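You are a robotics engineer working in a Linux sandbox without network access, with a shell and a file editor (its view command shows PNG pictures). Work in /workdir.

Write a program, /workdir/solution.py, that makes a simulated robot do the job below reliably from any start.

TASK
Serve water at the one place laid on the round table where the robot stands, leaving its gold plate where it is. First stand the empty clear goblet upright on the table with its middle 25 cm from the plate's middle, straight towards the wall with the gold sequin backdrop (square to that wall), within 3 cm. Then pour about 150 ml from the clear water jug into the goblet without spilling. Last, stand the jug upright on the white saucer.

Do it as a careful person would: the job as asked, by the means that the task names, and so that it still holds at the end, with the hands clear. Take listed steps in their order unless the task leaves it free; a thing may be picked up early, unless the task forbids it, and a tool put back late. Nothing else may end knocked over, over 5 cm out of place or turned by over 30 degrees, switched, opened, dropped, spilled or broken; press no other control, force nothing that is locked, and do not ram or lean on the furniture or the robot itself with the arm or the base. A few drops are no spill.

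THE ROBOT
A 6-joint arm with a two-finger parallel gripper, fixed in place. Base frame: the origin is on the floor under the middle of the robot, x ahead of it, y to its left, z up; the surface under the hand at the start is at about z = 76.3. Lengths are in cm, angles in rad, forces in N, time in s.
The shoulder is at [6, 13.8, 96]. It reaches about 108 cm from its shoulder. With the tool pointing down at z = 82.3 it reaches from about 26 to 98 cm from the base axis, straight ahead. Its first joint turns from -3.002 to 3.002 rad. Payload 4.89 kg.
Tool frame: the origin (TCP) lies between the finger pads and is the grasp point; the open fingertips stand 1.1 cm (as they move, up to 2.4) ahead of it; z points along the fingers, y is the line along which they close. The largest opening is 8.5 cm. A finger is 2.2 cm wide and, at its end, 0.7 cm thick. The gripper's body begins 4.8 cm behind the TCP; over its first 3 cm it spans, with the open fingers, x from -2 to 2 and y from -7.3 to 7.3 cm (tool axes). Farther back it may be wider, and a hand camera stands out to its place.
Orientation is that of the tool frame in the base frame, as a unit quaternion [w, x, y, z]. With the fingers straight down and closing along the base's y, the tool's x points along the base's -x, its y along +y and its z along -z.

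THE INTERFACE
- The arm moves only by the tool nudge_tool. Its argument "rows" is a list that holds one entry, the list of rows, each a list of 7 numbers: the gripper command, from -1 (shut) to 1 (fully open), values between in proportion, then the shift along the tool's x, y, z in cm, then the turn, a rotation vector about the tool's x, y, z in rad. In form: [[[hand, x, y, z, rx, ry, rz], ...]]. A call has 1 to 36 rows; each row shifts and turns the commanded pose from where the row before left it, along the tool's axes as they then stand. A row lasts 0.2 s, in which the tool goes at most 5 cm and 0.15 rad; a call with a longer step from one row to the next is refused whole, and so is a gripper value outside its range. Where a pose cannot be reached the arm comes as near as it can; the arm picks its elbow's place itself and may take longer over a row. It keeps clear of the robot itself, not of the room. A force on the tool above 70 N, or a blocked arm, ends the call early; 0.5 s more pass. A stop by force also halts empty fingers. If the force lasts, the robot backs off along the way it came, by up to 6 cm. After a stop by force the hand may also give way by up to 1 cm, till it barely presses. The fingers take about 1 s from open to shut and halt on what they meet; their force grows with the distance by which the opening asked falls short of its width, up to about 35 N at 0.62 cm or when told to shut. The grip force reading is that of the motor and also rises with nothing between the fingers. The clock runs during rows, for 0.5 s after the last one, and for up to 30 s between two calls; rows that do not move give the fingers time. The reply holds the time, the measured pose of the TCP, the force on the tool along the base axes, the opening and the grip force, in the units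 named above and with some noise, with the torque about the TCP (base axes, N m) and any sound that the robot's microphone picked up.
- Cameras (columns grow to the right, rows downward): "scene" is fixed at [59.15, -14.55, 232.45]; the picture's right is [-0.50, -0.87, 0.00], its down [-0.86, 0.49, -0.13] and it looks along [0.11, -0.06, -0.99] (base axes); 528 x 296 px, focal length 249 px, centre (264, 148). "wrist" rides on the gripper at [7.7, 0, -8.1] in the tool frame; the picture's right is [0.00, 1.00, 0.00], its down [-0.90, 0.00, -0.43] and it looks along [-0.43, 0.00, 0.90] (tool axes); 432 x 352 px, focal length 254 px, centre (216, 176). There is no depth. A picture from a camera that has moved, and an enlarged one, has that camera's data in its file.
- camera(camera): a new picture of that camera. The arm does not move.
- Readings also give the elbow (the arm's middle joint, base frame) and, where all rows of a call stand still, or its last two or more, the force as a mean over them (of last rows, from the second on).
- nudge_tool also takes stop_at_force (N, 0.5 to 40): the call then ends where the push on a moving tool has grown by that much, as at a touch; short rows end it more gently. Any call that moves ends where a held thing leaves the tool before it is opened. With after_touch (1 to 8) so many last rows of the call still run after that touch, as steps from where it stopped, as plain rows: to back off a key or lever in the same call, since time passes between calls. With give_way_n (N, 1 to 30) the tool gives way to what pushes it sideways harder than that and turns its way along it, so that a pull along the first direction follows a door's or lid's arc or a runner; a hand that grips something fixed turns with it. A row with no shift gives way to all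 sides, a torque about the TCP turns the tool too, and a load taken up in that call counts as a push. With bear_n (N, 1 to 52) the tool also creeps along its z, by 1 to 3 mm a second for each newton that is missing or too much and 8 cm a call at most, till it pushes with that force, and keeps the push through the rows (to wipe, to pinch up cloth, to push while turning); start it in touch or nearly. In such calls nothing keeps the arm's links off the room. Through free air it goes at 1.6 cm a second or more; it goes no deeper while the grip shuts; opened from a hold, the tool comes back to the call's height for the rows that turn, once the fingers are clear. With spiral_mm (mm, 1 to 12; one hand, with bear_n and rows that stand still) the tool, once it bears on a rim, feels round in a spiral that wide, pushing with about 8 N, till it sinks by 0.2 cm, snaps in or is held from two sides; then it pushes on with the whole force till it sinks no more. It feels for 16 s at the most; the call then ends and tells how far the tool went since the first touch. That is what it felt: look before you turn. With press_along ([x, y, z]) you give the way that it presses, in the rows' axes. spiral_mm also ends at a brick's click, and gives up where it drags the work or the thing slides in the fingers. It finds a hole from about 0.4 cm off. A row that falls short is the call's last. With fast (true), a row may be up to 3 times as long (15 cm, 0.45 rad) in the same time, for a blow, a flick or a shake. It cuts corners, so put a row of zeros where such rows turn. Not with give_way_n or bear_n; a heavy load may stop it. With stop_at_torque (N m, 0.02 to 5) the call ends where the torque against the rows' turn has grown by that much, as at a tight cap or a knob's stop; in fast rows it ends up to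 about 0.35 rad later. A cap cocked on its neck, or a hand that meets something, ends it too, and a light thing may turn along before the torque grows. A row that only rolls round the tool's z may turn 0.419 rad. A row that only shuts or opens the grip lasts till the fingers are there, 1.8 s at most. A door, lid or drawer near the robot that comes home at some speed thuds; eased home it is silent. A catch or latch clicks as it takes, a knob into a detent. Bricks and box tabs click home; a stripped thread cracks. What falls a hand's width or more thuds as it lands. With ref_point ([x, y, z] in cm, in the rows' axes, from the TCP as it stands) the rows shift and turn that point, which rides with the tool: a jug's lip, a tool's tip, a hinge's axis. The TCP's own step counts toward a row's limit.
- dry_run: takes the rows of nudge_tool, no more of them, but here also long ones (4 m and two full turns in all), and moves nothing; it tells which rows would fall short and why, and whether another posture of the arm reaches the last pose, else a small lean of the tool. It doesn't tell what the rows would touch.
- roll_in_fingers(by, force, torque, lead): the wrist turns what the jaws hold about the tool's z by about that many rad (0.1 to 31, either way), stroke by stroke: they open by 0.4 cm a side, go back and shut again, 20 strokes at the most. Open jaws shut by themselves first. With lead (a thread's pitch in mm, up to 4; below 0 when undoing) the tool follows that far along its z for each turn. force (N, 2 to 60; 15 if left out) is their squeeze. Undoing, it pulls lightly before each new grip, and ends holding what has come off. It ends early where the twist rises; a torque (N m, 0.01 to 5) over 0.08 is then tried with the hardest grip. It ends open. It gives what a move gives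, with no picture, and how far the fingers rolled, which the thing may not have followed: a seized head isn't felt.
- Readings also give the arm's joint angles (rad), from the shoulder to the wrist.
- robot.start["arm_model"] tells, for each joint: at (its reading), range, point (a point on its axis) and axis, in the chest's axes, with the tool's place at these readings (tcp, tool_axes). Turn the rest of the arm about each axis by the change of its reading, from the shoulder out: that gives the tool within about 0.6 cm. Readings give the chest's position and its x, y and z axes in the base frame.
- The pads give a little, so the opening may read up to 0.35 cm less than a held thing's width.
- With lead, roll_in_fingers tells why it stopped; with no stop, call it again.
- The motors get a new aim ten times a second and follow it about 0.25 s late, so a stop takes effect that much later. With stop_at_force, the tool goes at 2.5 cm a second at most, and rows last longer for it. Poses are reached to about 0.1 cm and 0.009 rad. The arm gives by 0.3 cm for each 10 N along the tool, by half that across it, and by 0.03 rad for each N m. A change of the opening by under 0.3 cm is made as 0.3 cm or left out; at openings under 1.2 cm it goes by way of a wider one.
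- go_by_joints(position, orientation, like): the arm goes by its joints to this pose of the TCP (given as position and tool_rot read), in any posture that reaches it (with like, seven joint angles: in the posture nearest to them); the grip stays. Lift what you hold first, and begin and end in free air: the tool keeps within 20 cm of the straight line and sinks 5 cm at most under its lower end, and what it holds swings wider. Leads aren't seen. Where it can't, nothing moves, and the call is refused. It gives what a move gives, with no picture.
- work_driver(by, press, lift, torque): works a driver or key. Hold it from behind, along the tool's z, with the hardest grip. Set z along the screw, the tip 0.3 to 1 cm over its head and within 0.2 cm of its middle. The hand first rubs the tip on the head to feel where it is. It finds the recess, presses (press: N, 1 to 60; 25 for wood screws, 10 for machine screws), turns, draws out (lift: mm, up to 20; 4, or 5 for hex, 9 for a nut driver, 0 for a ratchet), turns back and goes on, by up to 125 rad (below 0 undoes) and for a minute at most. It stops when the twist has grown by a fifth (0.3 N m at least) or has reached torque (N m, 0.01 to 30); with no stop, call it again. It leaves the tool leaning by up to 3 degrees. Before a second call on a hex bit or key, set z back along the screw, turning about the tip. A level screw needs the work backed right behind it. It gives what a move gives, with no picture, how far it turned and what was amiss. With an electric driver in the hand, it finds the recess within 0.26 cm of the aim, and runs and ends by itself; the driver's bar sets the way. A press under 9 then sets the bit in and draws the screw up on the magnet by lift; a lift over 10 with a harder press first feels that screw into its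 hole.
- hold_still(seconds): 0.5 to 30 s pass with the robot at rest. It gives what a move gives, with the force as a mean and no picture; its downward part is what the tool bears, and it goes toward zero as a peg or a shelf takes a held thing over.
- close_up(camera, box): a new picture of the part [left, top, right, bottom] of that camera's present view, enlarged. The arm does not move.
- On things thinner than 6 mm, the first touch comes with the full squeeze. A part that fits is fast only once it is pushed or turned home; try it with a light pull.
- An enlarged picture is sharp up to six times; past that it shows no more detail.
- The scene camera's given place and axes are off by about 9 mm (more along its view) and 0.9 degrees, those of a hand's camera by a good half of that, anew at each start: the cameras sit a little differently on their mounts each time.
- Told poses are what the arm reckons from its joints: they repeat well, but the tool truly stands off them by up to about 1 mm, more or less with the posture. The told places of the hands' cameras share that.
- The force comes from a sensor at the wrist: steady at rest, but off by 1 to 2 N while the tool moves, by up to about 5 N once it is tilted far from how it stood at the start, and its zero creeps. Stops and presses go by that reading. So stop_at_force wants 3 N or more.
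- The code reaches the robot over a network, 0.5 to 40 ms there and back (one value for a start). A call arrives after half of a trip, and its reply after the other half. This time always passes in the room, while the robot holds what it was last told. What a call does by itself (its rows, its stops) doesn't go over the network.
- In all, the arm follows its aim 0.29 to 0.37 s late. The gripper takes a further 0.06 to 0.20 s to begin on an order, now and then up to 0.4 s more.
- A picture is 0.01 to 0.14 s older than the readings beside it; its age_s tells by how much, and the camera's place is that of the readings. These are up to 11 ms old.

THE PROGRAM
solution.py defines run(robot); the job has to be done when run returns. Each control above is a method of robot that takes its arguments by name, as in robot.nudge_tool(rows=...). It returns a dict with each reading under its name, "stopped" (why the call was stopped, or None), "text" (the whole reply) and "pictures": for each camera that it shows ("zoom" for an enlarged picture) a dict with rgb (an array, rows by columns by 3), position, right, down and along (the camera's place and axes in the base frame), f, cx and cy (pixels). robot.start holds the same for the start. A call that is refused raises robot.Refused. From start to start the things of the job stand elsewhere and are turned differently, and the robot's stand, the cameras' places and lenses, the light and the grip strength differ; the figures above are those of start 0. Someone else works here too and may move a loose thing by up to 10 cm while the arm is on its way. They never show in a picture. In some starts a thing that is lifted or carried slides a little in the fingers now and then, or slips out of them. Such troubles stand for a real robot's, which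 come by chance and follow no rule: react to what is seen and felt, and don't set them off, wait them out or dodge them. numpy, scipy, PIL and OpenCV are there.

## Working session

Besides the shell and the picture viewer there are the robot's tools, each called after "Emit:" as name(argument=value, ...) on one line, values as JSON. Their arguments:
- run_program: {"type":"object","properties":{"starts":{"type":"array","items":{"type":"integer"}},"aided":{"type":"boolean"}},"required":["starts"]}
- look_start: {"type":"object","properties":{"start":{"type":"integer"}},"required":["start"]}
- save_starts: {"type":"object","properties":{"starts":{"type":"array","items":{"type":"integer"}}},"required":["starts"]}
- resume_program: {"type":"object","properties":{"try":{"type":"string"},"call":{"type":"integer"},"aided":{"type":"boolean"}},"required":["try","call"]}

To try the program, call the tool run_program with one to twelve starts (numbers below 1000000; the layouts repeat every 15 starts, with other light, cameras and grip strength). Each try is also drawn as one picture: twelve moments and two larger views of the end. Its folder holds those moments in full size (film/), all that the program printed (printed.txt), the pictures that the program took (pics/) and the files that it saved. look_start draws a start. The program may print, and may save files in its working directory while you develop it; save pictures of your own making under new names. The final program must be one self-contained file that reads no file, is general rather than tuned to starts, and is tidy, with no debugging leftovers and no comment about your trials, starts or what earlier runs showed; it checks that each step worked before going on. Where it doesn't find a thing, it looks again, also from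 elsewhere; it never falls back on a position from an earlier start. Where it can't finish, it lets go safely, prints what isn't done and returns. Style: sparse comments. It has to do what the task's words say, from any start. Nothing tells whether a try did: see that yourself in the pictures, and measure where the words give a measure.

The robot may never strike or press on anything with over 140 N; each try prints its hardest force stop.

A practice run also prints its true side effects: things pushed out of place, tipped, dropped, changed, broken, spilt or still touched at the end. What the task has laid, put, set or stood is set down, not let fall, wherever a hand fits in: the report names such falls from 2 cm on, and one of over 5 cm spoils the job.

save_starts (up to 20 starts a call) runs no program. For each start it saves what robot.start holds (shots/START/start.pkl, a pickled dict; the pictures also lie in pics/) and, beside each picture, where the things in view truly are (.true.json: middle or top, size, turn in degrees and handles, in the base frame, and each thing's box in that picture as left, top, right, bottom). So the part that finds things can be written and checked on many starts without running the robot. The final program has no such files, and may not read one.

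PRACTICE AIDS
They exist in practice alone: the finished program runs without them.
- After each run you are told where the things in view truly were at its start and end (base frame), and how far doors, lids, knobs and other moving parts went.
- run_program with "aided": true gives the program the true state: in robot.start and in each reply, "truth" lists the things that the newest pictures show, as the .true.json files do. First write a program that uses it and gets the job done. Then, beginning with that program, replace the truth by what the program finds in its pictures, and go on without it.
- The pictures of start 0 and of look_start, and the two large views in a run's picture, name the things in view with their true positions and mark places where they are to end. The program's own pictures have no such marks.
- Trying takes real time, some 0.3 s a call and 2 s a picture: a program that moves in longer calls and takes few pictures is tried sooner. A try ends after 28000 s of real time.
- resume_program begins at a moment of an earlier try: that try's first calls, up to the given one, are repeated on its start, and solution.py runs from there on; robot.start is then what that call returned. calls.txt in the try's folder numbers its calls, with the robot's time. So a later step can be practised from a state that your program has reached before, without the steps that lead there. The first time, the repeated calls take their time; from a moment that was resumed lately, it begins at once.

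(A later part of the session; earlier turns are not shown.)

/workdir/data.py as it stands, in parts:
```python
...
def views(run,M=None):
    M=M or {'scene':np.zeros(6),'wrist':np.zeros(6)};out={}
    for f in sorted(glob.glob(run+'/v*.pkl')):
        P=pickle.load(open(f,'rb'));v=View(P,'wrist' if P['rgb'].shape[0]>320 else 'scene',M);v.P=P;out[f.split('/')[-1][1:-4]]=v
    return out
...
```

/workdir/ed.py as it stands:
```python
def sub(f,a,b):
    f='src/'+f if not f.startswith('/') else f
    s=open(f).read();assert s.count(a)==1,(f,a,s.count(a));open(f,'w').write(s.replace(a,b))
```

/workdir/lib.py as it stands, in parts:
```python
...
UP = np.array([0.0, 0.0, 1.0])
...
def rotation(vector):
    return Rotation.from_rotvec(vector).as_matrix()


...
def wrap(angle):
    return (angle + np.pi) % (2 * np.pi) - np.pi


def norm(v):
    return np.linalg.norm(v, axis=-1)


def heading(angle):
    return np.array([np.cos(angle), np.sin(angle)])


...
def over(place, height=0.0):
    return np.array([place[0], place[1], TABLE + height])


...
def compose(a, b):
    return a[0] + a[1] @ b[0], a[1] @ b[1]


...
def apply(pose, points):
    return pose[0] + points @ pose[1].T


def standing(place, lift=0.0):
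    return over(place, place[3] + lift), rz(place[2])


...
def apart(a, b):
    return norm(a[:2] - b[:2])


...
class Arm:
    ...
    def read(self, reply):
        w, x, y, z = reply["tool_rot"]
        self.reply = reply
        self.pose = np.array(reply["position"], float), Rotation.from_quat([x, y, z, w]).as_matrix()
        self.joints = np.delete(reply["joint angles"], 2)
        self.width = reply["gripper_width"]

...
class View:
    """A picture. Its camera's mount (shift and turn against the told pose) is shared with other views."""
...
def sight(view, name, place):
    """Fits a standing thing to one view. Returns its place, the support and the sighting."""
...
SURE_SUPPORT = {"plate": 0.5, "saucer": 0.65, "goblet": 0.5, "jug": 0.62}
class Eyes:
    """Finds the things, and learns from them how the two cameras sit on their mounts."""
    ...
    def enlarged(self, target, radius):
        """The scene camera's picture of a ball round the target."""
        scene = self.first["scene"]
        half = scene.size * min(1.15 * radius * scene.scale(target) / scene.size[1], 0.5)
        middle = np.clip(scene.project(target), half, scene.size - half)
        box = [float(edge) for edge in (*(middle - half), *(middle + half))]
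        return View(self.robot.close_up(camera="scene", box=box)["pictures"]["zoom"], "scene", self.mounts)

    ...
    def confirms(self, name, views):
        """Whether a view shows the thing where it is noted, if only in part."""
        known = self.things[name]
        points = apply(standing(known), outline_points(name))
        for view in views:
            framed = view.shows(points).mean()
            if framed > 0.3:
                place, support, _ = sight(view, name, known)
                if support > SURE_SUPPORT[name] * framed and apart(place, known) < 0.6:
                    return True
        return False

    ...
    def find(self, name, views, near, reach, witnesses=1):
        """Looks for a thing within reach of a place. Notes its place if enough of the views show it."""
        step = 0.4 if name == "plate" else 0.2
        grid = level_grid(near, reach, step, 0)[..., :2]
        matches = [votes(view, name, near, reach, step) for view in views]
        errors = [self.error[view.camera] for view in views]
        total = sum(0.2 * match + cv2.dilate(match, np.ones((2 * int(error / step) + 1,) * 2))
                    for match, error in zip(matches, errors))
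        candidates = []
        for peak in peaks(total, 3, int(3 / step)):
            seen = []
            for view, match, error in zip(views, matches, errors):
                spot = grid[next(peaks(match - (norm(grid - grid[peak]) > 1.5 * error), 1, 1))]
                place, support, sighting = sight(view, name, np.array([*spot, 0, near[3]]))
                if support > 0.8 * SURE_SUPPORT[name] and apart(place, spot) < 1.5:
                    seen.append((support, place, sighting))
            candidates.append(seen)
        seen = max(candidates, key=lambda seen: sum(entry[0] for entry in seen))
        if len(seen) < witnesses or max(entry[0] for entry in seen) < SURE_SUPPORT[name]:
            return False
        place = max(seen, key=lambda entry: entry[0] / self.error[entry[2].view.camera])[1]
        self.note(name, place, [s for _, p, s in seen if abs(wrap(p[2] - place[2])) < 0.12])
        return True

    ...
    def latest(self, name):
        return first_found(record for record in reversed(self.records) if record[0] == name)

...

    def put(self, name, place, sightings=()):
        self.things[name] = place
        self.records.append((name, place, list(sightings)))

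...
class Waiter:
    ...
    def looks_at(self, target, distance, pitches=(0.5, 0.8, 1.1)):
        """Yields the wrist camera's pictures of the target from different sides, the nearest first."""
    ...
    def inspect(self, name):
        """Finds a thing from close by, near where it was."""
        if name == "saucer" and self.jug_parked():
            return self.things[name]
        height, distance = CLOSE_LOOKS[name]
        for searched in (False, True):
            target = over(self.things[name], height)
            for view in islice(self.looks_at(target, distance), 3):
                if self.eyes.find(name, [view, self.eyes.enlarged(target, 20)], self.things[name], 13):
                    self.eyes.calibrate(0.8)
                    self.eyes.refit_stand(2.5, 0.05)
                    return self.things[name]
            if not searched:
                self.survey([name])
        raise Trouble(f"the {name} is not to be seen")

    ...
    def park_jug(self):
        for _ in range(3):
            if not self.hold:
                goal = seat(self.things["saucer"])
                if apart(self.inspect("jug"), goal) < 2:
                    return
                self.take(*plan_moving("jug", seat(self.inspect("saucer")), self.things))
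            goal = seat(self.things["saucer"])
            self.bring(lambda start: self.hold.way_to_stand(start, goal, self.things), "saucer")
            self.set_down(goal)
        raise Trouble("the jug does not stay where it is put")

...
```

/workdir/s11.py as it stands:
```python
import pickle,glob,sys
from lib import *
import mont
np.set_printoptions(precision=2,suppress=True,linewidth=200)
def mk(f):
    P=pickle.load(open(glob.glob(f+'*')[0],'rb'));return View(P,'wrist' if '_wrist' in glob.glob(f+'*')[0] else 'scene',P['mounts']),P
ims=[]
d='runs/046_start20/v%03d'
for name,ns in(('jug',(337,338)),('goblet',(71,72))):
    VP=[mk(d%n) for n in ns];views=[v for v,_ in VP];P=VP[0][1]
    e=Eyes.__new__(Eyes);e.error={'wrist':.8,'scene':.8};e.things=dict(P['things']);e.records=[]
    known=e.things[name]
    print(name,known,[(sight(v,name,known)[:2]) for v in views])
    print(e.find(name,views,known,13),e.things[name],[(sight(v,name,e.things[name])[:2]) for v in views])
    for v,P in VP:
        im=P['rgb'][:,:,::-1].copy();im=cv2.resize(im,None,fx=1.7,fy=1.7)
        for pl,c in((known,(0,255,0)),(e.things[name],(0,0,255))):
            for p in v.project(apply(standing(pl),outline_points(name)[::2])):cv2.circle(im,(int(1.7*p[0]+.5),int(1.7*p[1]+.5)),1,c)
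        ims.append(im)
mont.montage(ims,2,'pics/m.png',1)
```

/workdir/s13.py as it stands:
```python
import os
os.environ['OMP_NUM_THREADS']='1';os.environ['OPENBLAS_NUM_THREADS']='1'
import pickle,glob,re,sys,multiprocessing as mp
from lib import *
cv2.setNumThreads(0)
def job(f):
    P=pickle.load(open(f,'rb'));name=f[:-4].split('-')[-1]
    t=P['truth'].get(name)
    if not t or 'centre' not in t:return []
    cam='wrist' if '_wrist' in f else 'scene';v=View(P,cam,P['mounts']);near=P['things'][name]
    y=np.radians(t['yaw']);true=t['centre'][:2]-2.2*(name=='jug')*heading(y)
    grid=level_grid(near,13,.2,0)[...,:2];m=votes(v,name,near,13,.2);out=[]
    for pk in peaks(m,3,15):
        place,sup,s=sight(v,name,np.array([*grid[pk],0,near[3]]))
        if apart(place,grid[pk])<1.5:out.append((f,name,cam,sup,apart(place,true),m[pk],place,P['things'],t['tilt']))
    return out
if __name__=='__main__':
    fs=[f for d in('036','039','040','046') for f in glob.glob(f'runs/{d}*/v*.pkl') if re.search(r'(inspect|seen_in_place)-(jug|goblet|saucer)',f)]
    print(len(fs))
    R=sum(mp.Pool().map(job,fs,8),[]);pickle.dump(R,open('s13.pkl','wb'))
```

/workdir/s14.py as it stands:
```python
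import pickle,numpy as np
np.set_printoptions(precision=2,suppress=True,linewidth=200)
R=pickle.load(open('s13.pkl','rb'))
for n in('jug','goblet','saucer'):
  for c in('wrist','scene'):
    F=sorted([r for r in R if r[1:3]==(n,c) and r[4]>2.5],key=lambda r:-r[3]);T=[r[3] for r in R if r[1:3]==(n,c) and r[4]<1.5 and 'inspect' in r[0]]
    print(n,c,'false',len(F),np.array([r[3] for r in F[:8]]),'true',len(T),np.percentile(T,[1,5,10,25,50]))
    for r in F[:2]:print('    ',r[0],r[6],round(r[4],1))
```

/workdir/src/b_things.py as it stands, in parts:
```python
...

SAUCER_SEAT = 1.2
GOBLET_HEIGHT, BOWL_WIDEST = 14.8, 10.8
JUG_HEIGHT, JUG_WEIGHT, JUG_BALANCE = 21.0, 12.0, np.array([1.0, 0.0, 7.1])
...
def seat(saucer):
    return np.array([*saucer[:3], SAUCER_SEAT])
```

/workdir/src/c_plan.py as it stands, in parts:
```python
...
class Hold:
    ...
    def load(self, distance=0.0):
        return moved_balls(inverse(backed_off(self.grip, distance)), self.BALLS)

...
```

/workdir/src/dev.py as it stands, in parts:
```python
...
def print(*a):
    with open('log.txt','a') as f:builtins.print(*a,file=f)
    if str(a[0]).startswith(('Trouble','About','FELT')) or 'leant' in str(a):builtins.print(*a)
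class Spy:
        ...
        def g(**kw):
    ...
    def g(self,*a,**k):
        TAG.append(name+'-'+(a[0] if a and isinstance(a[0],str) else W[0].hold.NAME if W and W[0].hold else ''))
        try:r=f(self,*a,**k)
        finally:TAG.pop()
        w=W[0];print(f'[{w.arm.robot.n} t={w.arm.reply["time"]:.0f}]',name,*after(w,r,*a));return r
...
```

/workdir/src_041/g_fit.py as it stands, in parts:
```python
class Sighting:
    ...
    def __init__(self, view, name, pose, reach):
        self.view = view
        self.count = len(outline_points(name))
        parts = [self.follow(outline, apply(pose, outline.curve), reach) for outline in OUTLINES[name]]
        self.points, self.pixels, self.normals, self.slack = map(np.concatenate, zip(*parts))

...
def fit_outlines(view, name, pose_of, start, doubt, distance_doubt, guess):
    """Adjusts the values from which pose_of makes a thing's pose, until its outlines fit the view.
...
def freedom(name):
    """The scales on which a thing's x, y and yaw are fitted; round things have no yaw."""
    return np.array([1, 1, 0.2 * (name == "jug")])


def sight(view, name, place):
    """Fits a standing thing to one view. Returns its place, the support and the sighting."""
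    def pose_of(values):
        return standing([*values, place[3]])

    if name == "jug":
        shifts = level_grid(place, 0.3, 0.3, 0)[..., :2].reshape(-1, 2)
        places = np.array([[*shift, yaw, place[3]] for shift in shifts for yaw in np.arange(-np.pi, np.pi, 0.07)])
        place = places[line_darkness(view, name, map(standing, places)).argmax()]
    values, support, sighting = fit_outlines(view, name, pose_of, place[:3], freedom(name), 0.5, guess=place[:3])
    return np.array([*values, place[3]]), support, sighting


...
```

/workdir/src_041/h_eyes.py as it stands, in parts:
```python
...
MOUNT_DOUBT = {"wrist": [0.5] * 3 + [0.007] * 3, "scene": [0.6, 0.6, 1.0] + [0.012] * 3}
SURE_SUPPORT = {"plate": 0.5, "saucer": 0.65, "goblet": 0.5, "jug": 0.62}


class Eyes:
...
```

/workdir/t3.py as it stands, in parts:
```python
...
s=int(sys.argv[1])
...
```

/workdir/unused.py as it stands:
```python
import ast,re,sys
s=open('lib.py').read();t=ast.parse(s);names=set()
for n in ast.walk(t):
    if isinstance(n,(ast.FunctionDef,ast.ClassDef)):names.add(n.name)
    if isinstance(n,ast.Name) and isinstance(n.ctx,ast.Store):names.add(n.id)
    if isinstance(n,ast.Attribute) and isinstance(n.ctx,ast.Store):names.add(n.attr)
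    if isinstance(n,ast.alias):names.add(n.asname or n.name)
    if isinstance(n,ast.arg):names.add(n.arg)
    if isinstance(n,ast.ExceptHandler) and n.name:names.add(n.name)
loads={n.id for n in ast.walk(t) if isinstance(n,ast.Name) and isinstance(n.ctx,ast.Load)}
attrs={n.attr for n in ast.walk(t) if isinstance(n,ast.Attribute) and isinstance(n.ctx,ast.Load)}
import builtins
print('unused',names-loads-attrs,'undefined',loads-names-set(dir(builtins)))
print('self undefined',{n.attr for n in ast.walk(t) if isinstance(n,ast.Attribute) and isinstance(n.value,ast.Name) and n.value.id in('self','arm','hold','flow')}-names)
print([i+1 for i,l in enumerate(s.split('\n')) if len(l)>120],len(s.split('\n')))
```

```bash
cd /workdir && cp -r src src_046 && python3 - <<'E'
from ed import sub
sub('b_things.py','SAUCER_SEAT = 1.2\n','SAUCER_SEAT, SAUCER_CURVE = 1.2, 15.0\n')
sub('b_things.py','''    return np.array([*saucer[:3], SAUCER_SEAT])
''','''    return np.array([*saucer[:3], SAUCER_SEAT])


def leaning(lean):
    """How a thing that leans in the saucer's hollow stands against an upright one."""
    axes = rotation([*lean, 0])
    return SAUCER_CURVE * (UP - axes[:, 2]), axes
''')
sub('g_fit.py','''        self.view = view
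''','''        self.view, self.lean = view, 0.0
''')
sub('g_fit.py','''        return standing([*values, place[3]])
''','''        return compose(standing([*values[:3], place[3]]), leaning(values[3:]))
''')
sub('g_fit.py','''    values, support, sighting = fit_outlines(view, name, pose_of, place[:3], freedom(name), 0.5, guess=place[:3])
    return np.array([*values, place[3]]), support, sighting
''','''    start, doubt = np.append(place[:3], [0, 0]), np.append(freedom(name), [0.05 if place[3] else 0] * 2)
    values, support, sighting = fit_outlines(view, name, pose_of, start, doubt, 0.5, guess=start)
    sighting.points, sighting.lean = apply(leaning(values[3:]), sighting.points), norm(values[3:])
    return np.array([*values[:3], place[3]]), support, sighting
''')
E
sh mk.sh; cat > s15.py <<'E'
from s13 import *
np.set_printoptions(precision=2,suppress=True,linewidth=200)
def job2(f):
    P=pickle.load(open(f,'rb'));t=P['truth'].get('jug');near=P['things']['jug']
    if not t or not near[3]:return
    cam='wrist' if '_wrist' in f else 'scene';v=View(P,cam,P['mounts'])
    e=Eyes.__new__(Eyes);e.error={'wrist':.8,'scene':.8};e.things={};e.records=[]
    ok=e.find('jug',[v],near,13);y=np.radians(t['yaw']);true=t['centre'][:2]-2.2*heading(y)
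    if not ok:return f,t['tilt'],None
    p=e.things['jug'];s=e.records[-1][2][0]
    return f,t['tilt'],np.array([np.degrees(s.lean),apart(p,true),np.degrees(wrap(p[2]-y))])
if __name__=='__main__':
    R=[r for r in mp.Pool().map(job2,sorted(f for d in('036','037','039','040','046') for f in glob.glob(f'runs/{d}*/v*inspect-jug.pkl'))) if r]
    print(len(R))
    for f,t,r in R:
        if r is None or t>3 or abs(r[0]-t)>2.5 or r[1]>.6 or abs(r[2])>5:print(f[5:30],t,r)
E
python3 s15.py
```

```text
116
036_start14/v405_wrist_in 3 [ 2.54  0.69 -1.05]
036_start14/v406_scene_in 3 [2.14 0.7  0.46]
037_start8/v233_wrist_ins 6 [ 4.84  0.88 -1.56]
037_start8/v234_scene_ins 6 [4.   0.87 0.29]
039_start12/v264_wrist_in 1 [ 2.33  0.65 -0.35]
039_start14/v275_wrist_in 3 [2.67 0.65 1.83]
039_start2/v262_scene_ins 1 [ 4.03  0.62 -0.53]
039_start2/v290_scene_ins 1 [ 3.93  0.56 -0.7 ]
039_start2/v509_scene_ins 1 [ 3.57  0.6  -1.06]
039_start4/v482_wrist_ins 4 [3.47 0.74 1.27]
039_start4/v483_scene_ins 4 [ 3.67  0.68 -1.26]
040_start2/v266_wrist_ins 1 [ 0.65  0.61 -1.43]
046_start20/v337_wrist_in 6 [ 5.13  0.52 -0.06]
046_start20/v338_scene_in 6 [ 5.99  0.36 -0.94]
046_start20/v347_wrist_in 6 [ 7.48  0.49 -0.15]
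046_start20/v348_scene_in 6 [ 6.03  0.61 -0.76]
046_start20/v351_wrist_in 6 [ 5.71  0.53 -0.49]
046_start20/v352_scene_in 6 [ 6.02  0.61 -0.65]
046_start20/v360_wrist_in 6 [ 6.02  0.51 -0.15]
046_start20/v361_scene_in 6 [ 6.14  0.61 -0.96]
046_start2011/v290_scene_ 2 None
046_start23/v259_wrist_in 4 [ 2.68  0.52 -1.26]
046_start23/v260_scene_in 4 [0.96 0.65 0.05]
046_start3/v256_wrist_ins 2 [ 1.41  0.69 -1.29]
046_start42/v339_wrist_in 0 [ 3.09  0.3  -1.19]
046_start8/v280_wrist_ins 4 [ 3.2   0.72 -0.6 ]
046_start8/v281_scene_ins 4 [2.53 0.72 0.72]
```

```bash
cd /workdir && python3 - <<'E'
from ed import sub
sub('b_things.py','SAUCER_SEAT, SAUCER_CURVE = 1.2, 15.0\n','SAUCER_SEAT = 1.2\n')
sub('b_things.py','''    """How a thing that leans in the saucer's hollow stands against an upright one."""
    axes = rotation([*lean, 0])
    return SAUCER_CURVE * (UP - axes[:, 2]), axes
''','''    """The turn about its middle of a jug that stands askew in the saucer's hollow."""
    axes = rotation([*lean, 0])
    return JUG_HEIGHT / 2 * (UP - axes[:, 2]), axes
''')
sub('h_eyes.py','''                place, support, _ = sight(view, name, known)
                if support > SURE_SUPPORT[name] * framed and apart(place, known) < 0.6:
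                    return True
''','''                place, support, sighting = sight(view, name, known)
                unmoved = apart(place, known) < 0.6 or sighting.support(standing(known)) > 0.8 * support
                if unmoved and support > SURE_SUPPORT[name] * framed:
                    return True
''')
sub('h_eyes.py','''        if len(seen) < witnesses or max(entry[0] for entry in seen) < SURE_SUPPORT[name]:
            return False
''','''        lone_surprise = len(seen) == 1 and apart(seen[0][1], near) > 2.5
        if len(seen) < witnesses or max(entry[0] for entry in seen) < SURE_SUPPORT[name] * (1 + 0.18 * lone_surprise):
            return False
''')
sub('h_eyes.py','''    def put(self, name, place, sightings=()):''','''    def upright(self, name):
        return np.mean([sighting.lean for sighting in self.latest(name)[2]]) < 0.14

    def put(self, name, place, sightings=()):''')
sub('j_job.py','''            target = over(self.things[name], height)
            for view in islice(self.looks_at(target, distance), 3):
                if self.eyes.find(name, [view, self.eyes.enlarged(target, 20)], self.things[name], 13):
''','''            target, views = over(self.things[name], height), []
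            for view in islice(self.looks_at(target, distance), 3):
                views.append(view)
                if self.eyes.find(name, [*views, self.eyes.enlarged(target, 20)], self.things[name], 13):
''')
sub('j_job.py','''                if apart(self.inspect("jug"), goal) < 2:
''','''                if apart(self.inspect("jug"), goal) < 2 and self.eyes.upright("jug"):
''')
E
sh mk.sh; cat src_046/[a-k]_*.py > libold.py; cat > s16.py <<'E'
from s13 import *
import lib,libold
np.set_printoptions(precision=2,suppress=True,linewidth=200)
def job2(f):
    P=pickle.load(open(f,'rb'));t=P['truth'].get('jug');near=P['things']['jug']
    if not t or not near[3]:return
    n=int(f.split('/v')[1][:3]);Q=pickle.load(open(glob.glob(f.split('/v')[0]+'/v%03d*'%(n+1))[0],'rb'));out=[]
    for m in(libold,lib):
        e=m.Eyes.__new__(m.Eyes);e.error={'wrist':.8,'scene':.8};e.things={};e.records=[]
        ok=e.find('jug',[m.View(P,'wrist',P['mounts']),m.View(Q,'scene',P['mounts'])],near,13)
        out.append(apart(apply(standing(e.things['jug']),np.array([10.29,0,13.3])),np.array(t['handles'][0])) if ok else 9)
    return out
def job3(f):
    P=pickle.load(open(f,'rb'));name=f[:-4].split('-')[-1];t=P['truth'].get(name)
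    if not t or 'centre' not in t or apart(P['things'][name],t['centre'][:2]-2.2*(name=='jug')*heading(np.radians(t['yaw'])))>.6:return
    cam='wrist' if '_wrist' in f else 'scene';out=[];a=hash(f)%628/100
    for m in(libold,lib):
        v=m.View(P,cam,P['mounts'])
        for d in(0,1,1.5,3):
            e=m.Eyes.__new__(m.Eyes);e.things={name:P['things'][name]+[*d*heading(a),0,0]};out.append(e.confirms(name,[v]))
    return name,cam,out
if __name__=='__main__':
    R=np.array([r for r in mp.Pool().map(job2,sorted(f for d in('036','037','039','040','046') for f in glob.glob(f'runs/{d}*/v*wrist_inspect-jug.pkl'))) if r])
    print(len(R),np.percentile(R,[50,75,90,97,100],axis=0).T)
    R=[r for r in mp.Pool().map(job3,sorted(f for d in('039','046') for f in glob.glob(f'runs/{d}*/v*seen_in_place*.pkl'))) if r]
    for n in('jug','goblet','saucer'):
        for c in('wrist','scene'):
            r=[x[2] for x in R if x[:2]==(n,c)];print(n,c,len(r),np.sum(r,axis=0))
E
python3 s16.py; python3 - <<'E'
exec(open('/workdir/s11.py').read().split('ims=[]')[0])
VP=[mk('runs/046_start20/v%03d'%n) for n in(71,72)];e=Eyes.__new__(Eyes);e.things=VP[0][1]['things'];print([e.confirms('goblet',[v]) for v,_ in VP]);p,s,g=sight(VP[0][0],'goblet',e.things['goblet']);print(s,g.support(standing(e.things['goblet'])))
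E
```

```text
58 [[ 0.4   0.49  0.72  3.49 13.69]
 [ 0.38  0.52  0.87  1.09  1.2 ]]
jug wrist 58 [3 0 0 0 3 1 0 0]
jug scene 58 [56  0  0  0 54  0  0  0]
goblet wrist 104 [40  0  0  0 40  0  0  0]
goblet scene 104 [84  0  0  0 84  0  0  0]
saucer wrist 56 [0 0 0 0 0 0 0 0]
saucer scene 56 [40  0  0  0 40  0  0  0]
[False, False]
0.6111111111111112 0.1
```

```bash
cd /workdir && python3 - <<'E'
from ed import sub
sub('h_eyes.py','''                place, support, sighting = sight(view, name, known)
                unmoved = apart(place, known) < 0.6 or sighting.support(standing(known)) > 0.8 * support
                if unmoved and support > SURE_SUPPORT[name] * framed:
''','''                place, support, _ = sight(view, name, known)
                if support > SURE_SUPPORT[name] * min(framed, 0.85) and apart(place, known) < 0.6:
''')
sub('g_fit.py','''    start, doubt = np.append(place[:3], [0, 0]), np.append(freedom(name), [0.05 if place[3] else 0] * 2)
    values, support, sighting = fit_outlines(view, name, pose_of, start, doubt, 0.5, guess=start)
''','''    start = np.append(place[:3], [0, 0])
    for lean in (0, 0.05) if place[3] else (0,):
        values, support, sighting = fit_outlines(view, name, pose_of, start, np.append(freedom(name), [lean, lean]),
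                                                 0.5, guess=start)
        if support > 0.85:
            break
''')
sub('h_eyes.py','''        return np.mean([sighting.lean for sighting in self.latest(name)[2]]) < 0.14
''','''        return all(sighting.lean < 0.14 for sighting in self.latest(name)[2])
''')
E
sh mk.sh; python3 s16.py; python3 s15.py; python3 - <<'E'
exec(open('/workdir/s11.py').read().split('ims=[]')[0])
VP=[mk('runs/046_start20/v%03d'%n) for n in(71,72)];e=Eyes.__new__(Eyes);e.things=VP[0][1]['things'];print([e.confirms('goblet',[v]) for v,_ in VP])
E
python3 s13.py; python3 s14.py | grep -A2 jug.[ws]
```

```text
58 [[ 0.4   0.49  0.72  3.49 13.69]
 [ 0.37  0.45  0.5   0.71  1.12]]
jug wrist 58 [3 0 0 0 3 0 0 0]
jug scene 58 [56  0  0  0 56  1  0  0]
goblet wrist 104 [40  0  0  0 41  0  0  0]
goblet scene 104 [84  0  0  0 95  0  0  0]
saucer wrist 56 [0 0 0 0 0 0 0 0]
saucer scene 56 [40  0  0  0 45  0  0  0]
116
036_start11/v375_wrist_in 3 [ 0.    0.7  -1.29]
036_start11/v376_scene_in 3 [0.   0.84 4.06]
036_start14/v406_scene_in 3 [0.   0.93 2.14]
036_start5/v362_scene_ins 3 [ 0.    0.78 -3.49]
036_start7/v361_scene_ins 2 [ 0.    0.63 -0.24]
037_start8/v233_wrist_ins 6 [ 4.84  0.61 -1.45]
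037_start8/v234_scene_ins 6 [0.   1.27 1.79]
039_start14/v249_scene_in 3 [ 0.    0.66 -0.35]
039_start14/v275_wrist_in 3 [0.   0.61 1.17]
039_start14/v276_scene_in 3 [ 0.    0.63 -0.28]
039_start4/v253_scene_ins 2 [ 0.    0.61 -0.77]
039_start4/v282_scene_ins 2 [0.   0.71 1.42]
039_start4/v482_wrist_ins 4 [3.45 0.51 1.21]
039_start4/v483_scene_ins 4 [ 0.    0.98 -1.85]
039_start69/v253_scene_in 1 [0.   0.61 0.07]
039_start69/v488_wrist_in 3 [ 0.    0.59 -2.48]
039_start69/v489_scene_in 3 [ 0.    0.54 -2.11]
039_start7/v246_scene_ins 2 [0.   0.64 0.13]
039_start7/v273_scene_ins 2 [0.   0.63 0.17]
039_start7/v496_scene_ins 3 [ 0.    0.7  -0.62]
040_start14/v263_scene_in 3 [ 0.    0.66 -1.38]
040_start2/v266_wrist_ins 1 [ 0.65  0.65 -1.42]
046_start20/v337_wrist_in 6 [ 5.13  0.23 -0.08]
046_start20/v338_scene_in 6 [ 6.    0.34 -0.93]
046_start20/v347_wrist_in 6 [ 7.45  0.53 -0.05]
046_start20/v348_scene_in 6 [ 6.02  0.33 -0.67]
046_start20/v351_wrist_in 6 [ 5.39  0.21 -0.49]
046_start20/v352_scene_in 6 [ 6.01  0.33 -0.74]
046_start20/v360_wrist_in 6 [ 0.    0.99 -0.29]
046_start20/v361_scene_in 6 [ 6.15  0.32 -0.95]
046_start2011/v290_scene_ 2 None
046_start23/v259_wrist_in 4 [ 2.68  0.36 -1.21]
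046_start23/v260_scene_in 4 [ 0.    0.62 -0.26]
046_start3/v257_scene_ins 2 [ 0.    0.65 -0.3 ]
046_start8/v280_wrist_ins 4 [ 3.19  0.58 -0.55]
046_start8/v281_scene_ins 4 [ 0.    0.86 -0.06]
[False, True]
1700
jug wrist false 625 [0.73 0.72 0.72 0.69 0.69 0.66 0.66 0.6 ] true 123 [0.74 0.79 0.85 0.9  0.93]
     runs/046_start11/v271_wrist_inspect-jug.pkl [ 33.33 -35.92  -0.77   1.2 ] 15.3
     runs/039_start11/v260_wrist_inspect-jug.pkl [ 33.51 -36.07  -0.87   1.2 ] 14.9
jug scene false 508 [0.6  0.6  0.6  0.59 0.58 0.58 0.58 0.57] true 122 [0.55 0.85 0.93 0.97 1.  ]
     runs/039_start69/v253_scene_inspect-jug.pkl [ 69.71 -48.01   0.73   1.2 ] 6.3
     runs/039_start69/v489_scene_inspect-jug.pkl [ 69.72 -47.54  -2.3    1.2 ] 6.4
```

```bash
cd /workdir && python3 - <<'E'
from ed import sub
sub('h_eyes.py','''"goblet": 0.5, "jug": 0.62}
''','''"goblet": 0.5, "jug": 0.62}
LONE_SUPPORT = {**SURE_SUPPORT, "goblet": 0.56, "jug": 0.82}  # for one view that shows a thing in a new place
''')
sub('h_eyes.py','''        lone_surprise = len(seen) == 1 and apart(seen[0][1], near) > 2.5
        if len(seen) < witnesses or max(entry[0] for entry in seen) < SURE_SUPPORT[name] * (1 + 0.18 * lone_surprise):
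''','''        needed = LONE_SUPPORT if len(seen) == 1 and apart(seen[0][1], near) > 2.5 else SURE_SUPPORT
        if len(seen) < witnesses or max(entry[0] for entry in seen) < needed[name]:
''')
E
sh mk.sh; python3 unused.py; cat p8.py | head -30; grep -H 'pour served\|water_in_goblet' runs/046*/log.txt | awk '{print $1,$3,$4,$5}' | paste - - | cut -c6-
```

```text
unused {'_', 'run'} undefined set()
self undefined set()
[] 1534
import numpy as np,re,glob,os
from p3 import pours
def data():
    D=[]
    for d in sorted(glob.glob('runs/0[23]*')):
        P=list(pours(d))
        P=[p for p in P if p[1].shape[1]>=13 and p[1][-1,11]>10]
        if len(P)!=1:continue
        log=open(d+'/log.txt').read()
        v=[int(x) for x in re.findall(r'volume (\d+)',log)]
        pit=re.findall(r'take jug (\(.*?\) [\d.]+)',log)
        if len(v)>=2:D.append((d[5:],P[0][1],np.mean(v[-2:]),v,pit))
    return D
if __name__=='__main__':
  for n,A,v,vs,pit in data():
    T=A[A[:,0]==0]
    print(n,'est %.0f pend %.0f'%(A[-1,11],A[-2,12]),'level',vs,'diff %.0f'%(v-A[-1,11]),'max tilt %.1f'%np.degrees(A[:,2].max()),'flow time %.0f'%(A[-1,1]-A[np.argmax(A[:,11]>4),1]),'dt %.2f'%np.median(np.diff(A[:,1])),pit)
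046_start11/log.txt:[252 pour served 152	runs/046_start11/log.txt:[289 water_in_goblet 136.0 
046_start12/log.txt:[318 pour served 151	runs/046_start12/log.txt:[353 water_in_goblet 156.0 
046_start15/log.txt:[253 pour served 150	runs/046_start15/log.txt:[290 water_in_goblet 133.0 
046_start20/log.txt:[318 pour served 152	runs/046_start20/log.txt:[411 water_in_goblet 147.0 
046_start2011/log.txt:[270 pour served 152	runs/046_start2011/log.txt:[305 water_in_goblet 165.0 
046_start23/log.txt:[239 pour served 157	runs/046_start23/log.txt:[276 water_in_goblet 159.0 
046_start29/log.txt:[236 pour served 151	runs/046_start29/log.txt:[272 water_in_goblet 151.0 
046_start3/log.txt:[236 pour served 150	runs/046_start3/log.txt:[274 water_in_goblet 142.0 
046_start4/log.txt:[246 pour served 152	runs/046_start4/log.txt:[283 water_in_goblet 150.0 
046_start42/log.txt:[319 pour served 154	runs/046_start42/log.txt:[356 water_in_goblet 158.0 
046_start5/log.txt:[244 pour served 159	runs/046_start5/log.txt:[282 water_in_goblet 169.0 
046_start8/log.txt:[260 pour served 151	runs/046_start8/log.txt:[297 water_in_goblet 160.0 
```

Emit:
run_program(starts=[90,91,92,93,94,95,96,97,98,99,100,101], aided=true)

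```text
start 90: the program ran to its end; ended at 371 s after 285 calls; force stops 0; side effects: none; picture: runs/047_start90/film.png
truly, at the start (base frame, cm): goblet middle [74.3, -20.5, 83.7], turned -135.0 degrees; front round table top [91.9, -42.4, 76.3], turned -135.0 degrees; water jug middle [78.1, -0.3, 86.8], turned -45.0 degrees; saucer top [54.9, 13.9, 76.9], turned 41.0 degrees; charger plate middle [40.8, -9.4, 77.2], turned -135.0 degrees
truly, at the end (base frame, cm): goblet middle [58.7, -26.5, 83.7], turned -132.0 degrees; front round table top [91.9, -42.4, 76.3], turned -135.0 degrees; water jug middle [55.4, 11.5, 88.1], turned -74.0 degrees; charger plate middle [40.8, -9.4, 77.2], turned -135.0 degrees
truly, parts that move: flat-topped stand chandelier turns from -35 (shut) to 35 (open) degrees: 0 at the start, 0 to 0 on the way, 0 at the end
FELT 0.73 call 165 tilt 1.06
FELT 1.01 call 175 tilt 1.09
About 155 ml served.

start 91: the program ran to its end; ended at 360 s after 282 calls; force stops 0; side effects: none; picture: runs/047_start91/film.png
truly, at the start (base frame, cm): goblet middle [77.8, -17.0, 83.7], turned -135.0 degrees; front round table top [95.5, -38.9, 76.3], turned -135.0 degrees; water jug middle [81.2, 15.3, 86.8], turned 38.0 degrees; saucer top [58.0, 12.7, 76.9], turned -135.0 degrees
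truly, at the end (base frame, cm): goblet middle [60.4, -26.5, 83.7], turned -136.0 degrees; front round table top [95.5, -38.9, 76.3], turned -135.0 degrees; water jug middle [60.4, 13.1, 88.1], turned 8.0 degrees
truly, parts that move: flat-topped stand chandelier turns from -35 (shut) to 35 (open) degrees: 0 at the start, 0 to 0 on the way, 0 at the end
About 156 ml served.

start 92: the program ran to its end; ended at 393 s after 282 calls; force stops 0; side effects: none; picture: runs/047_start92/film.png
truly, at the start (base frame, cm): goblet middle [43.0, -72.0, 83.7], turned 180.0 degrees; front round table top [40.0, -100.0, 76.3], turned 180.0 degrees; water jug middle [51.4, -51.9, 86.8], turned 178.0 degrees; saucer top [60.1, -34.1, 76.9], turned -2.0 degrees
truly, at the end (base frame, cm): goblet middle [22.1, -71.1, 83.7], turned 154.0 degrees; front round table top [40.0, -100.0, 76.3], turned 180.0 degrees; water jug middle [59.0, -31.7, 88.1], turned 117.0 degrees
truly, parts that move: flat-topped stand chandelier turns from -35 (shut) to 35 (open) degrees: 0 at the start, 0 to 0 on the way, 0 at the end
FELT 0.69 call 66 tilt 0.77
About 174 ml served.

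start 93: the program ran to its end; ended at 380 s after 287 calls; force stops 0; side effects: none; picture: runs/047_start93/film.png
truly, at the start (base frame, cm): goblet middle [48.0, -77.0, 83.7], turned 180.0 degrees; front round table top [45.0, -105.0, 76.3], turned 180.0 degrees; water jug middle [63.9, -58.0, 86.8], turned -171.0 degrees; saucer top [64.0, -40.7, 76.9], turned -88.0 degrees
truly, at the end (base frame, cm): goblet middle [28.8, -72.5, 83.7], turned -179.0 degrees; front round table top [45.0, -105.0, 76.3], turned 180.0 degrees; water jug middle [61.6, -41.1, 88.0], turned -168.0 degrees
truly, parts that move: flat-topped stand chandelier turns from -35 (shut) to 35 (open) degrees: 0 at the start, 0 to 0 on the way, 0 at the end
About 147 ml served.

start 94: the program ran to its end; ended at 379 s after 297 calls; force stops 0; side effects: none; picture: runs/047_start94/film.png
truly, at the start (base frame, cm): goblet middle [48.0, -77.0, 83.7], turned 180.0 degrees; front round table top [45.0, -105.0, 76.3], turned 180.0 degrees; water jug middle [76.1, -56.3, 86.8], turned 3.0 degrees; saucer top [55.8, -39.9, 76.9], turned 71.0 degrees
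truly, at the end (base frame, cm): goblet middle [28.0, -75.8, 83.7], turned 180.0 degrees; front round table top [45.0, -105.0, 76.3], turned 180.0 degrees; water jug middle [58.2, -38.9, 88.1], turned 22.0 degrees
truly, parts that move: flat-topped stand chandelier turns from -35 (shut) to 35 (open) degrees: 0 at the start, 0 to 0 on the way, 0 at the end
About 142 ml served.

start 95: the program ran to its end; ended at 364 s after 276 calls; force stops 0; side effects: none; picture: runs/047_start95/film.png
truly, at the start (base frame, cm): goblet middle [43.0, -72.0, 83.7], turned 180.0 degrees; front round table top [40.0, -100.0, 76.3], turned 180.0 degrees; water jug middle [68.7, -49.4, 86.8], turned 104.0 degrees; saucer top [50.5, -34.1, 76.9], turned -95.0 degrees; charger plate middle [22.5, -45.8, 77.2], turned 180.0 degrees; fork middle [-4.8, -56.4, 77.1], turned -33.0 degrees
truly, at the end (base frame, cm): goblet middle [22.7, -71.0, 83.7], turned 171.0 degrees; front round table top [40.0, -100.0, 76.3], turned 180.0 degrees; water jug middle [52.7, -33.0, 88.1], turned 26.0 degrees; charger plate middle [22.5, -45.8, 77.2], turned 180.0 degrees; fork middle [-4.8, -56.4, 77.1], turned -33.0 degrees
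truly, parts that move: flat-topped stand chandelier turns from -35 (shut) to 35 (open) degrees: 0 at the start, 0 to 0 on the way, 0 at the end
About 151 ml served.

start 96: the program ran to its end; ended at 369 s after 285 calls; force stops 0; side effects: none; picture: runs/047_start96/film.png
truly, at the start (base frame, cm): goblet middle [43.0, -72.0, 83.7], turned 180.0 degrees; front round table top [40.0, -100.0, 76.3], turned 180.0 degrees; water jug middle [69.5, -47.6, 86.8], turned 7.0 degrees; saucer top [50.4, -31.5, 76.9], turned -94.0 degrees
truly, at the end (base frame, cm): goblet middle [22.7, -70.8, 83.7], turned 174.0 degrees; front round table top [40.0, -100.0, 76.3], turned 180.0 degrees; water jug middle [52.6, -30.5, 88.1], turned 20.0 degrees
truly, parts that move: flat-topped stand chandelier turns from -35 (shut) to 35 (open) degrees: 0 at the start, 0 to 0 on the way, 0 at the end
FELT 0.71 call 243 tilt 0.72
About 152 ml served.

start 97: the program ran to its end; ended at 373 s after 285 calls; force stops 0; side effects: none; picture: runs/047_start97/film.png
truly, at the start (base frame, cm): goblet middle [43.0, -77.0, 83.7], turned 180.0 degrees; front round table top [40.0, -105.0, 76.3], turned 180.0 degrees; water jug middle [51.5, -52.7, 86.8], turned -24.0 degrees; saucer top [72.1, -46.0, 76.9], turned 86.0 degrees; fork middle [-4.8, -61.4, 77.1], turned -33.0 degrees
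truly, at the end (base frame, cm): goblet middle [23.0, -75.9, 83.7], turned 173.0 degrees; front round table top [40.0, -105.0, 76.3], turned 180.0 degrees; water jug middle [74.3, -44.9, 88.1], turned 27.0 degrees; fork middle [-4.8, -61.4, 77.1], turned -33.0 degrees
truly, parts that move: flat-topped stand chandelier turns from -35 (shut) to 35 (open) degrees: 0 at the start, 0 to 0 on the way, 0 at the end
About 152 ml served.

start 98: the program ran to its end; ended at 386 s after 300 calls; force stops 0; side effects: none; picture: runs/047_start98/film.png
truly, at the start (base frame, cm): goblet middle [77.8, -17.0, 83.7], turned -135.0 degrees; front round table top [95.5, -38.9, 76.3], turned -135.0 degrees; water jug middle [81.6, 3.3, 86.8], turned -45.0 degrees; saucer top [67.5, 21.6, 76.9], turned -128.0 degrees
truly, at the end (base frame, cm): goblet middle [61.5, -25.9, 83.7], turned -134.0 degrees; front round table top [95.5, -38.9, 76.3], turned -135.0 degrees; water jug middle [68.4, 19.7, 88.1], turned -64.0 degrees
truly, parts that move: flat-topped stand chandelier turns from -35 (shut) to 35 (open) degrees: 0 at the start, 0 to 0 on the way, 0 at the end
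About 156 ml served.

start 99: the program ran to its end; ended at 339 s after 262 calls; force stops 0; side effects: none; picture: runs/047_start99/film.png
truly, at the start (base frame, cm): goblet middle [48.0, -77.0, 83.7], turned 180.0 degrees; front round table top [45.0, -105.0, 76.3], turned 180.0 degrees; water jug middle [65.0, -65.4, 86.8], turned -90.0 degrees; saucer top [66.6, -42.4, 76.9], turned -127.0 degrees
truly, at the end (base frame, cm): goblet middle [37.7, -71.1, 83.7], turned -179.0 degrees; front round table top [45.0, -105.0, 76.3], turned 180.0 degrees; water jug middle [65.7, -44.3, 88.1], turned -111.0 degrees
truly, parts that move: flat-topped stand chandelier turns from -35 (shut) to 35 (open) degrees: 0 at the start, 0 to 0 on the way, 0 at the end
About 141 ml served.

start 100: the program ran to its end; ended at 400 s after 307 calls; force stops 0; side effects: none; picture: runs/047_start100/film.png
truly, at the start (base frame, cm): goblet middle [43.0, -72.0, 83.7], turned 180.0 degrees; front round table top [40.0, -100.0, 76.3], turned 180.0 degrees; water jug middle [60.0, -60.4, 86.8], turned -90.0 degrees; saucer top [63.4, -36.4, 76.9], turned 72.0 degrees
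truly, at the end (base frame, cm): goblet middle [34.8, -68.0, 83.7], turned -179.0 degrees; front round table top [40.0, -100.0, 76.3], turned 180.0 degrees; water jug middle [61.6, -34.9, 88.1], turned 144.0 degrees
truly, parts that move: flat-topped stand chandelier turns from -35 (shut) to 35 (open) degrees: 0 at the start, 0 to 0 on the way, 0 at the end
About 146 ml served.

start 101: the program ran to its end; ended at 381 s after 297 calls; force stops 0; side effects: none; picture: runs/047_start101/film.png
truly, at the start (base frame, cm): goblet middle [38.0, -77.0, 83.7], turned 180.0 degrees; front round table top [35.0, -105.0, 76.3], turned 180.0 degrees; water jug middle [60.0, -55.3, 86.8], turned 92.0 degrees; saucer top [44.7, -45.9, 76.9], turned 1.0 degrees; charger plate middle [17.5, -50.8, 77.2], turned 180.0 degrees; saucer middle [44.7, -45.9, 77.3], turned 1.0 degrees
truly, at the end (base frame, cm): goblet middle [17.8, -75.7, 83.7], turned 164.0 degrees; front round table top [35.0, -105.0, 76.3], turned 180.0 degrees; water jug middle [46.7, -45.1, 88.1], turned 20.0 degrees; charger plate middle [17.5, -50.8, 77.2], turned 180.0 degrees; saucer middle [44.3, -46.0, 77.3], turned 3.0 degrees
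truly, parts that move: flat-topped stand chandelier turns from -35 (shut) to 35 (open) degrees: 0 at the start, 0 to 0 on the way, 0 at the end
FELT 0.74 call 64 tilt 0.74
About 144 ml served.
```

```bash
cd /workdir && ls && ls runs | tail -30 && grep -n -E "FELT|SLID|ERR" runs/047_start90/log.txt | head -60
```

```text
a.txt
b.txt
chk.py
data.py
ed.py
h3.py
h4.py
h5.py
h6.py
h7.py
k0.py
k1.py
k10.py
k11.py
k2.py
k3.py
k4.py
k5.py
k6.py
k7.py
k8.py
k9.py
l1.py
l2.py
l3.py
l4.py
lay.py
lg.sh
lib.py
lib_old.py
libold.py
mk.sh
mont.py
old
p1.py
p10.py
p11.py
p12.py
p2.py
p3.py
p4.py
p5.py
p6.py
p7.py
p8.py
p9.py
pics
rect.py
runs
s1.py
s10.py
s11.py
s12.py
s13.pkl
s13.py
s14.py
s15.py
s16.py
s2.py
s3.py
s4.pkl
s4.py
s4cross.pkl
s4same.pkl
s5.py
s6.py
s7.py
s8.py
s9.py
seqs.pkl
shots
sl.sh
solution.py
src
src_031
src_038
src_041
src_046
src_bak028
start0
summ.py
t.py
t10.py
t11.py
t12.py
t13.py
t2.py
t3.py
t4.py
t5.py
t6.py
t7.py
t8.py
t9.py
tg.pkl
unused.py
w1.py
w2.py
w3.py
w4.py
w5.py
w6.py
w7.py
w8.py
w9.py
042_start85
042_start86
042_start900005
043_start2011
044_start2011
045_start2011
046_start11
046_start12
046_start15
046_start20
046_start2011
046_start23
046_start29
046_start3
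046_start4
046_start42
046_start5
046_start8
047_start100
047_start101
047_start90
047_start91
047_start92
047_start93
047_start94
047_start95
047_start96
047_start97
047_start98
047_start99
10:!!SLID goblet [-2.44 -0.07  0.62] call 34 w 7.72 tilt 1
12:[35 t=54] watch_load goblet w 7.72 F [-1.42, -1.57, 0.15] slide [0. 0. 0.] [0. 0.] tilt 0.2 roll 0.0 ERR [-0.01 -0.02  2.55] tilt 0 1 yaw 116
15:[37 t=59] watch_load goblet w 7.72 F [-0.1, -0.96, 4.96] slide [0. 0. 0.] [0. 0.] tilt 0.6 roll 0.1 ERR [ 0.03 -0.    2.58] tilt 1 1 yaw 116
24:!!SLID jug [-0.43  0.08  0.22] call 64 w 1.45 tilt 42
26:[66 t=104] watch_load jug w 1.45 F [-1.79, -1.29, -14.43] slide [-0.    0.12  0.18] [0.2 1.5] tilt 41.7 roll 0.3 ERR [-0.08  0.31  0.14] tilt 42 42 yaw 1
28:!!SLID jug [-0.42  0.09 -0.31] call 67 w 1.51 tilt 45
30:[70 t=116] watch_load jug w 1.51 F [-0.82, -1.01, -13.27] slide [-0.13  0.08  0.24] [-1.2  2.3] tilt 46.8 roll -0.7 ERR [0.73 0.08 0.08] tilt 47 46 yaw -2
34:[75 t=119] watch_load jug w 1.51 F [-0.3, -1.31, -13.12] slide [-0.25  0.04  0.18] [-1.6  1.9] tilt 45.7 roll -0.3 ERR [0.67 0.15 0.09] tilt 46 46 yaw -1
41:[126 t=171] watch_load jug w 1.51 F [-0.26, -0.88, -13.12] slide [-0.3   0.02  0.18] [-1.9  1.5] tilt 53.6 roll -0.2 ERR [ 0.65  0.17 -0.02] tilt 54 54 yaw -2
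47:FELT 0.73 call 165 tilt 1.06
49:[169 t=216] watch_load jug w 1.48 F [-0.69, -0.8, -13.24] slide [-0.41  0.02  0.34] [-1.9  0.5] tilt 61.2 roll -0.8 ERR [ 0.62  0.17 -0.12] tilt 61 62 yaw -1
51:FELT 1.01 call 175 tilt 1.09
64:[244 t=302] watch_load jug w 1.45 F [-1.03, -1.11, -11.88] slide [-0.53 -0.01  0.69] [-0.7 -0.4] tilt 45.3 roll 1.3 ERR [ 0.84 -0.08 -0.23] tilt 45 46 yaw 1
67:[248 t=313] watch_load jug w 1.45 F [-1.06, -1.86, -12.11] slide [-0.55  0.1   0.06] [-2.9  0.4] tilt 41.8 roll -3.7 ERR [0.1  0.32 0.03] tilt 42 42 yaw -3
71:[253 t=318] watch_load jug w 1.48 F [-1.4, -2.03, -12.01] slide [-0.55  0.06  0.05] [-2.9  0.1] tilt 40.1 roll -0.6 ERR [-0.01  0.29  0.02] tilt 40 40 yaw 1
```

```bash
cd /workdir && ls -la src && cat mk.sh && wc -l lib.py
```

```text
total 160
drwxr-xr-x  2 agent agent  4096 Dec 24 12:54 .
drwxr-xr-x 13 agent agent  4096 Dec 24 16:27 ..
-rw-r--r--  1 agent agent  6880 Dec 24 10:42 a_core.py
-rw-r--r--  1 agent agent  1578 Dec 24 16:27 b_things.py
-rw-r--r--  1 agent agent 13308 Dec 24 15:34 c_plan.py
-rw-r--r--  1 agent agent  5474 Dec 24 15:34 d_arm.py
-rw-r--r--  1 agent agent  6401 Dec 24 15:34 dev.py
-rw-r--r--  1 agent agent  4961 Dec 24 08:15 e_view.py
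-rw-r--r--  1 agent agent  2758 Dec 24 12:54 f_outline.py
-rw-r--r--  1 agent agent  4864 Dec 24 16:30 g_fit.py
-rw-r--r--  1 agent agent  7542 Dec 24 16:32 h_eyes.py
-rw-r--r--  1 agent agent  3033 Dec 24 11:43 i_water.py
-rw-r--r--  1 agent agent 17841 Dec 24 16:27 j_job.py
-rw-r--r--  1 agent agent  1984 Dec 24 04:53 x1.py
-rw-r--r--  1 agent agent  1370 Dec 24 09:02 x10.py
-rw-r--r--  1 agent agent   510 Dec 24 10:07 x11.py
-rw-r--r--  1 agent agent   245 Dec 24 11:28 x12.py
-rw-r--r--  1 agent agent   119 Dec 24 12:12 x13.py
-rw-r--r--  1 agent agent   563 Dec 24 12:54 x14.py
-rw-r--r--  1 agent agent   761 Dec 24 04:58 x2.py
-rw-r--r--  1 agent agent  1281 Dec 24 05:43 x3.py
-rw-r--r--  1 agent agent  1916 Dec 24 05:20 x4.py
-rw-r--r--  1 agent agent  1151 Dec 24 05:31 x5.py
-rw-r--r--  1 agent agent   522 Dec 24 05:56 x6.py
-rw-r--r--  1 agent agent   613 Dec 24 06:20 x7.py
-rw-r--r--  1 agent agent   557 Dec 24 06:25 x8.py
-rw-r--r--  1 agent agent   285 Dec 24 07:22 x9.py
cd /workdir; cat src/[a-k]_*.py > lib.py
if [ "$1" = final ]; then cp lib.py solution.py; else cat lib.py src/dev.py ${1:+src/$1.py} > solution.py; fi; python3 -c "import solution"
1533 lib.py
```

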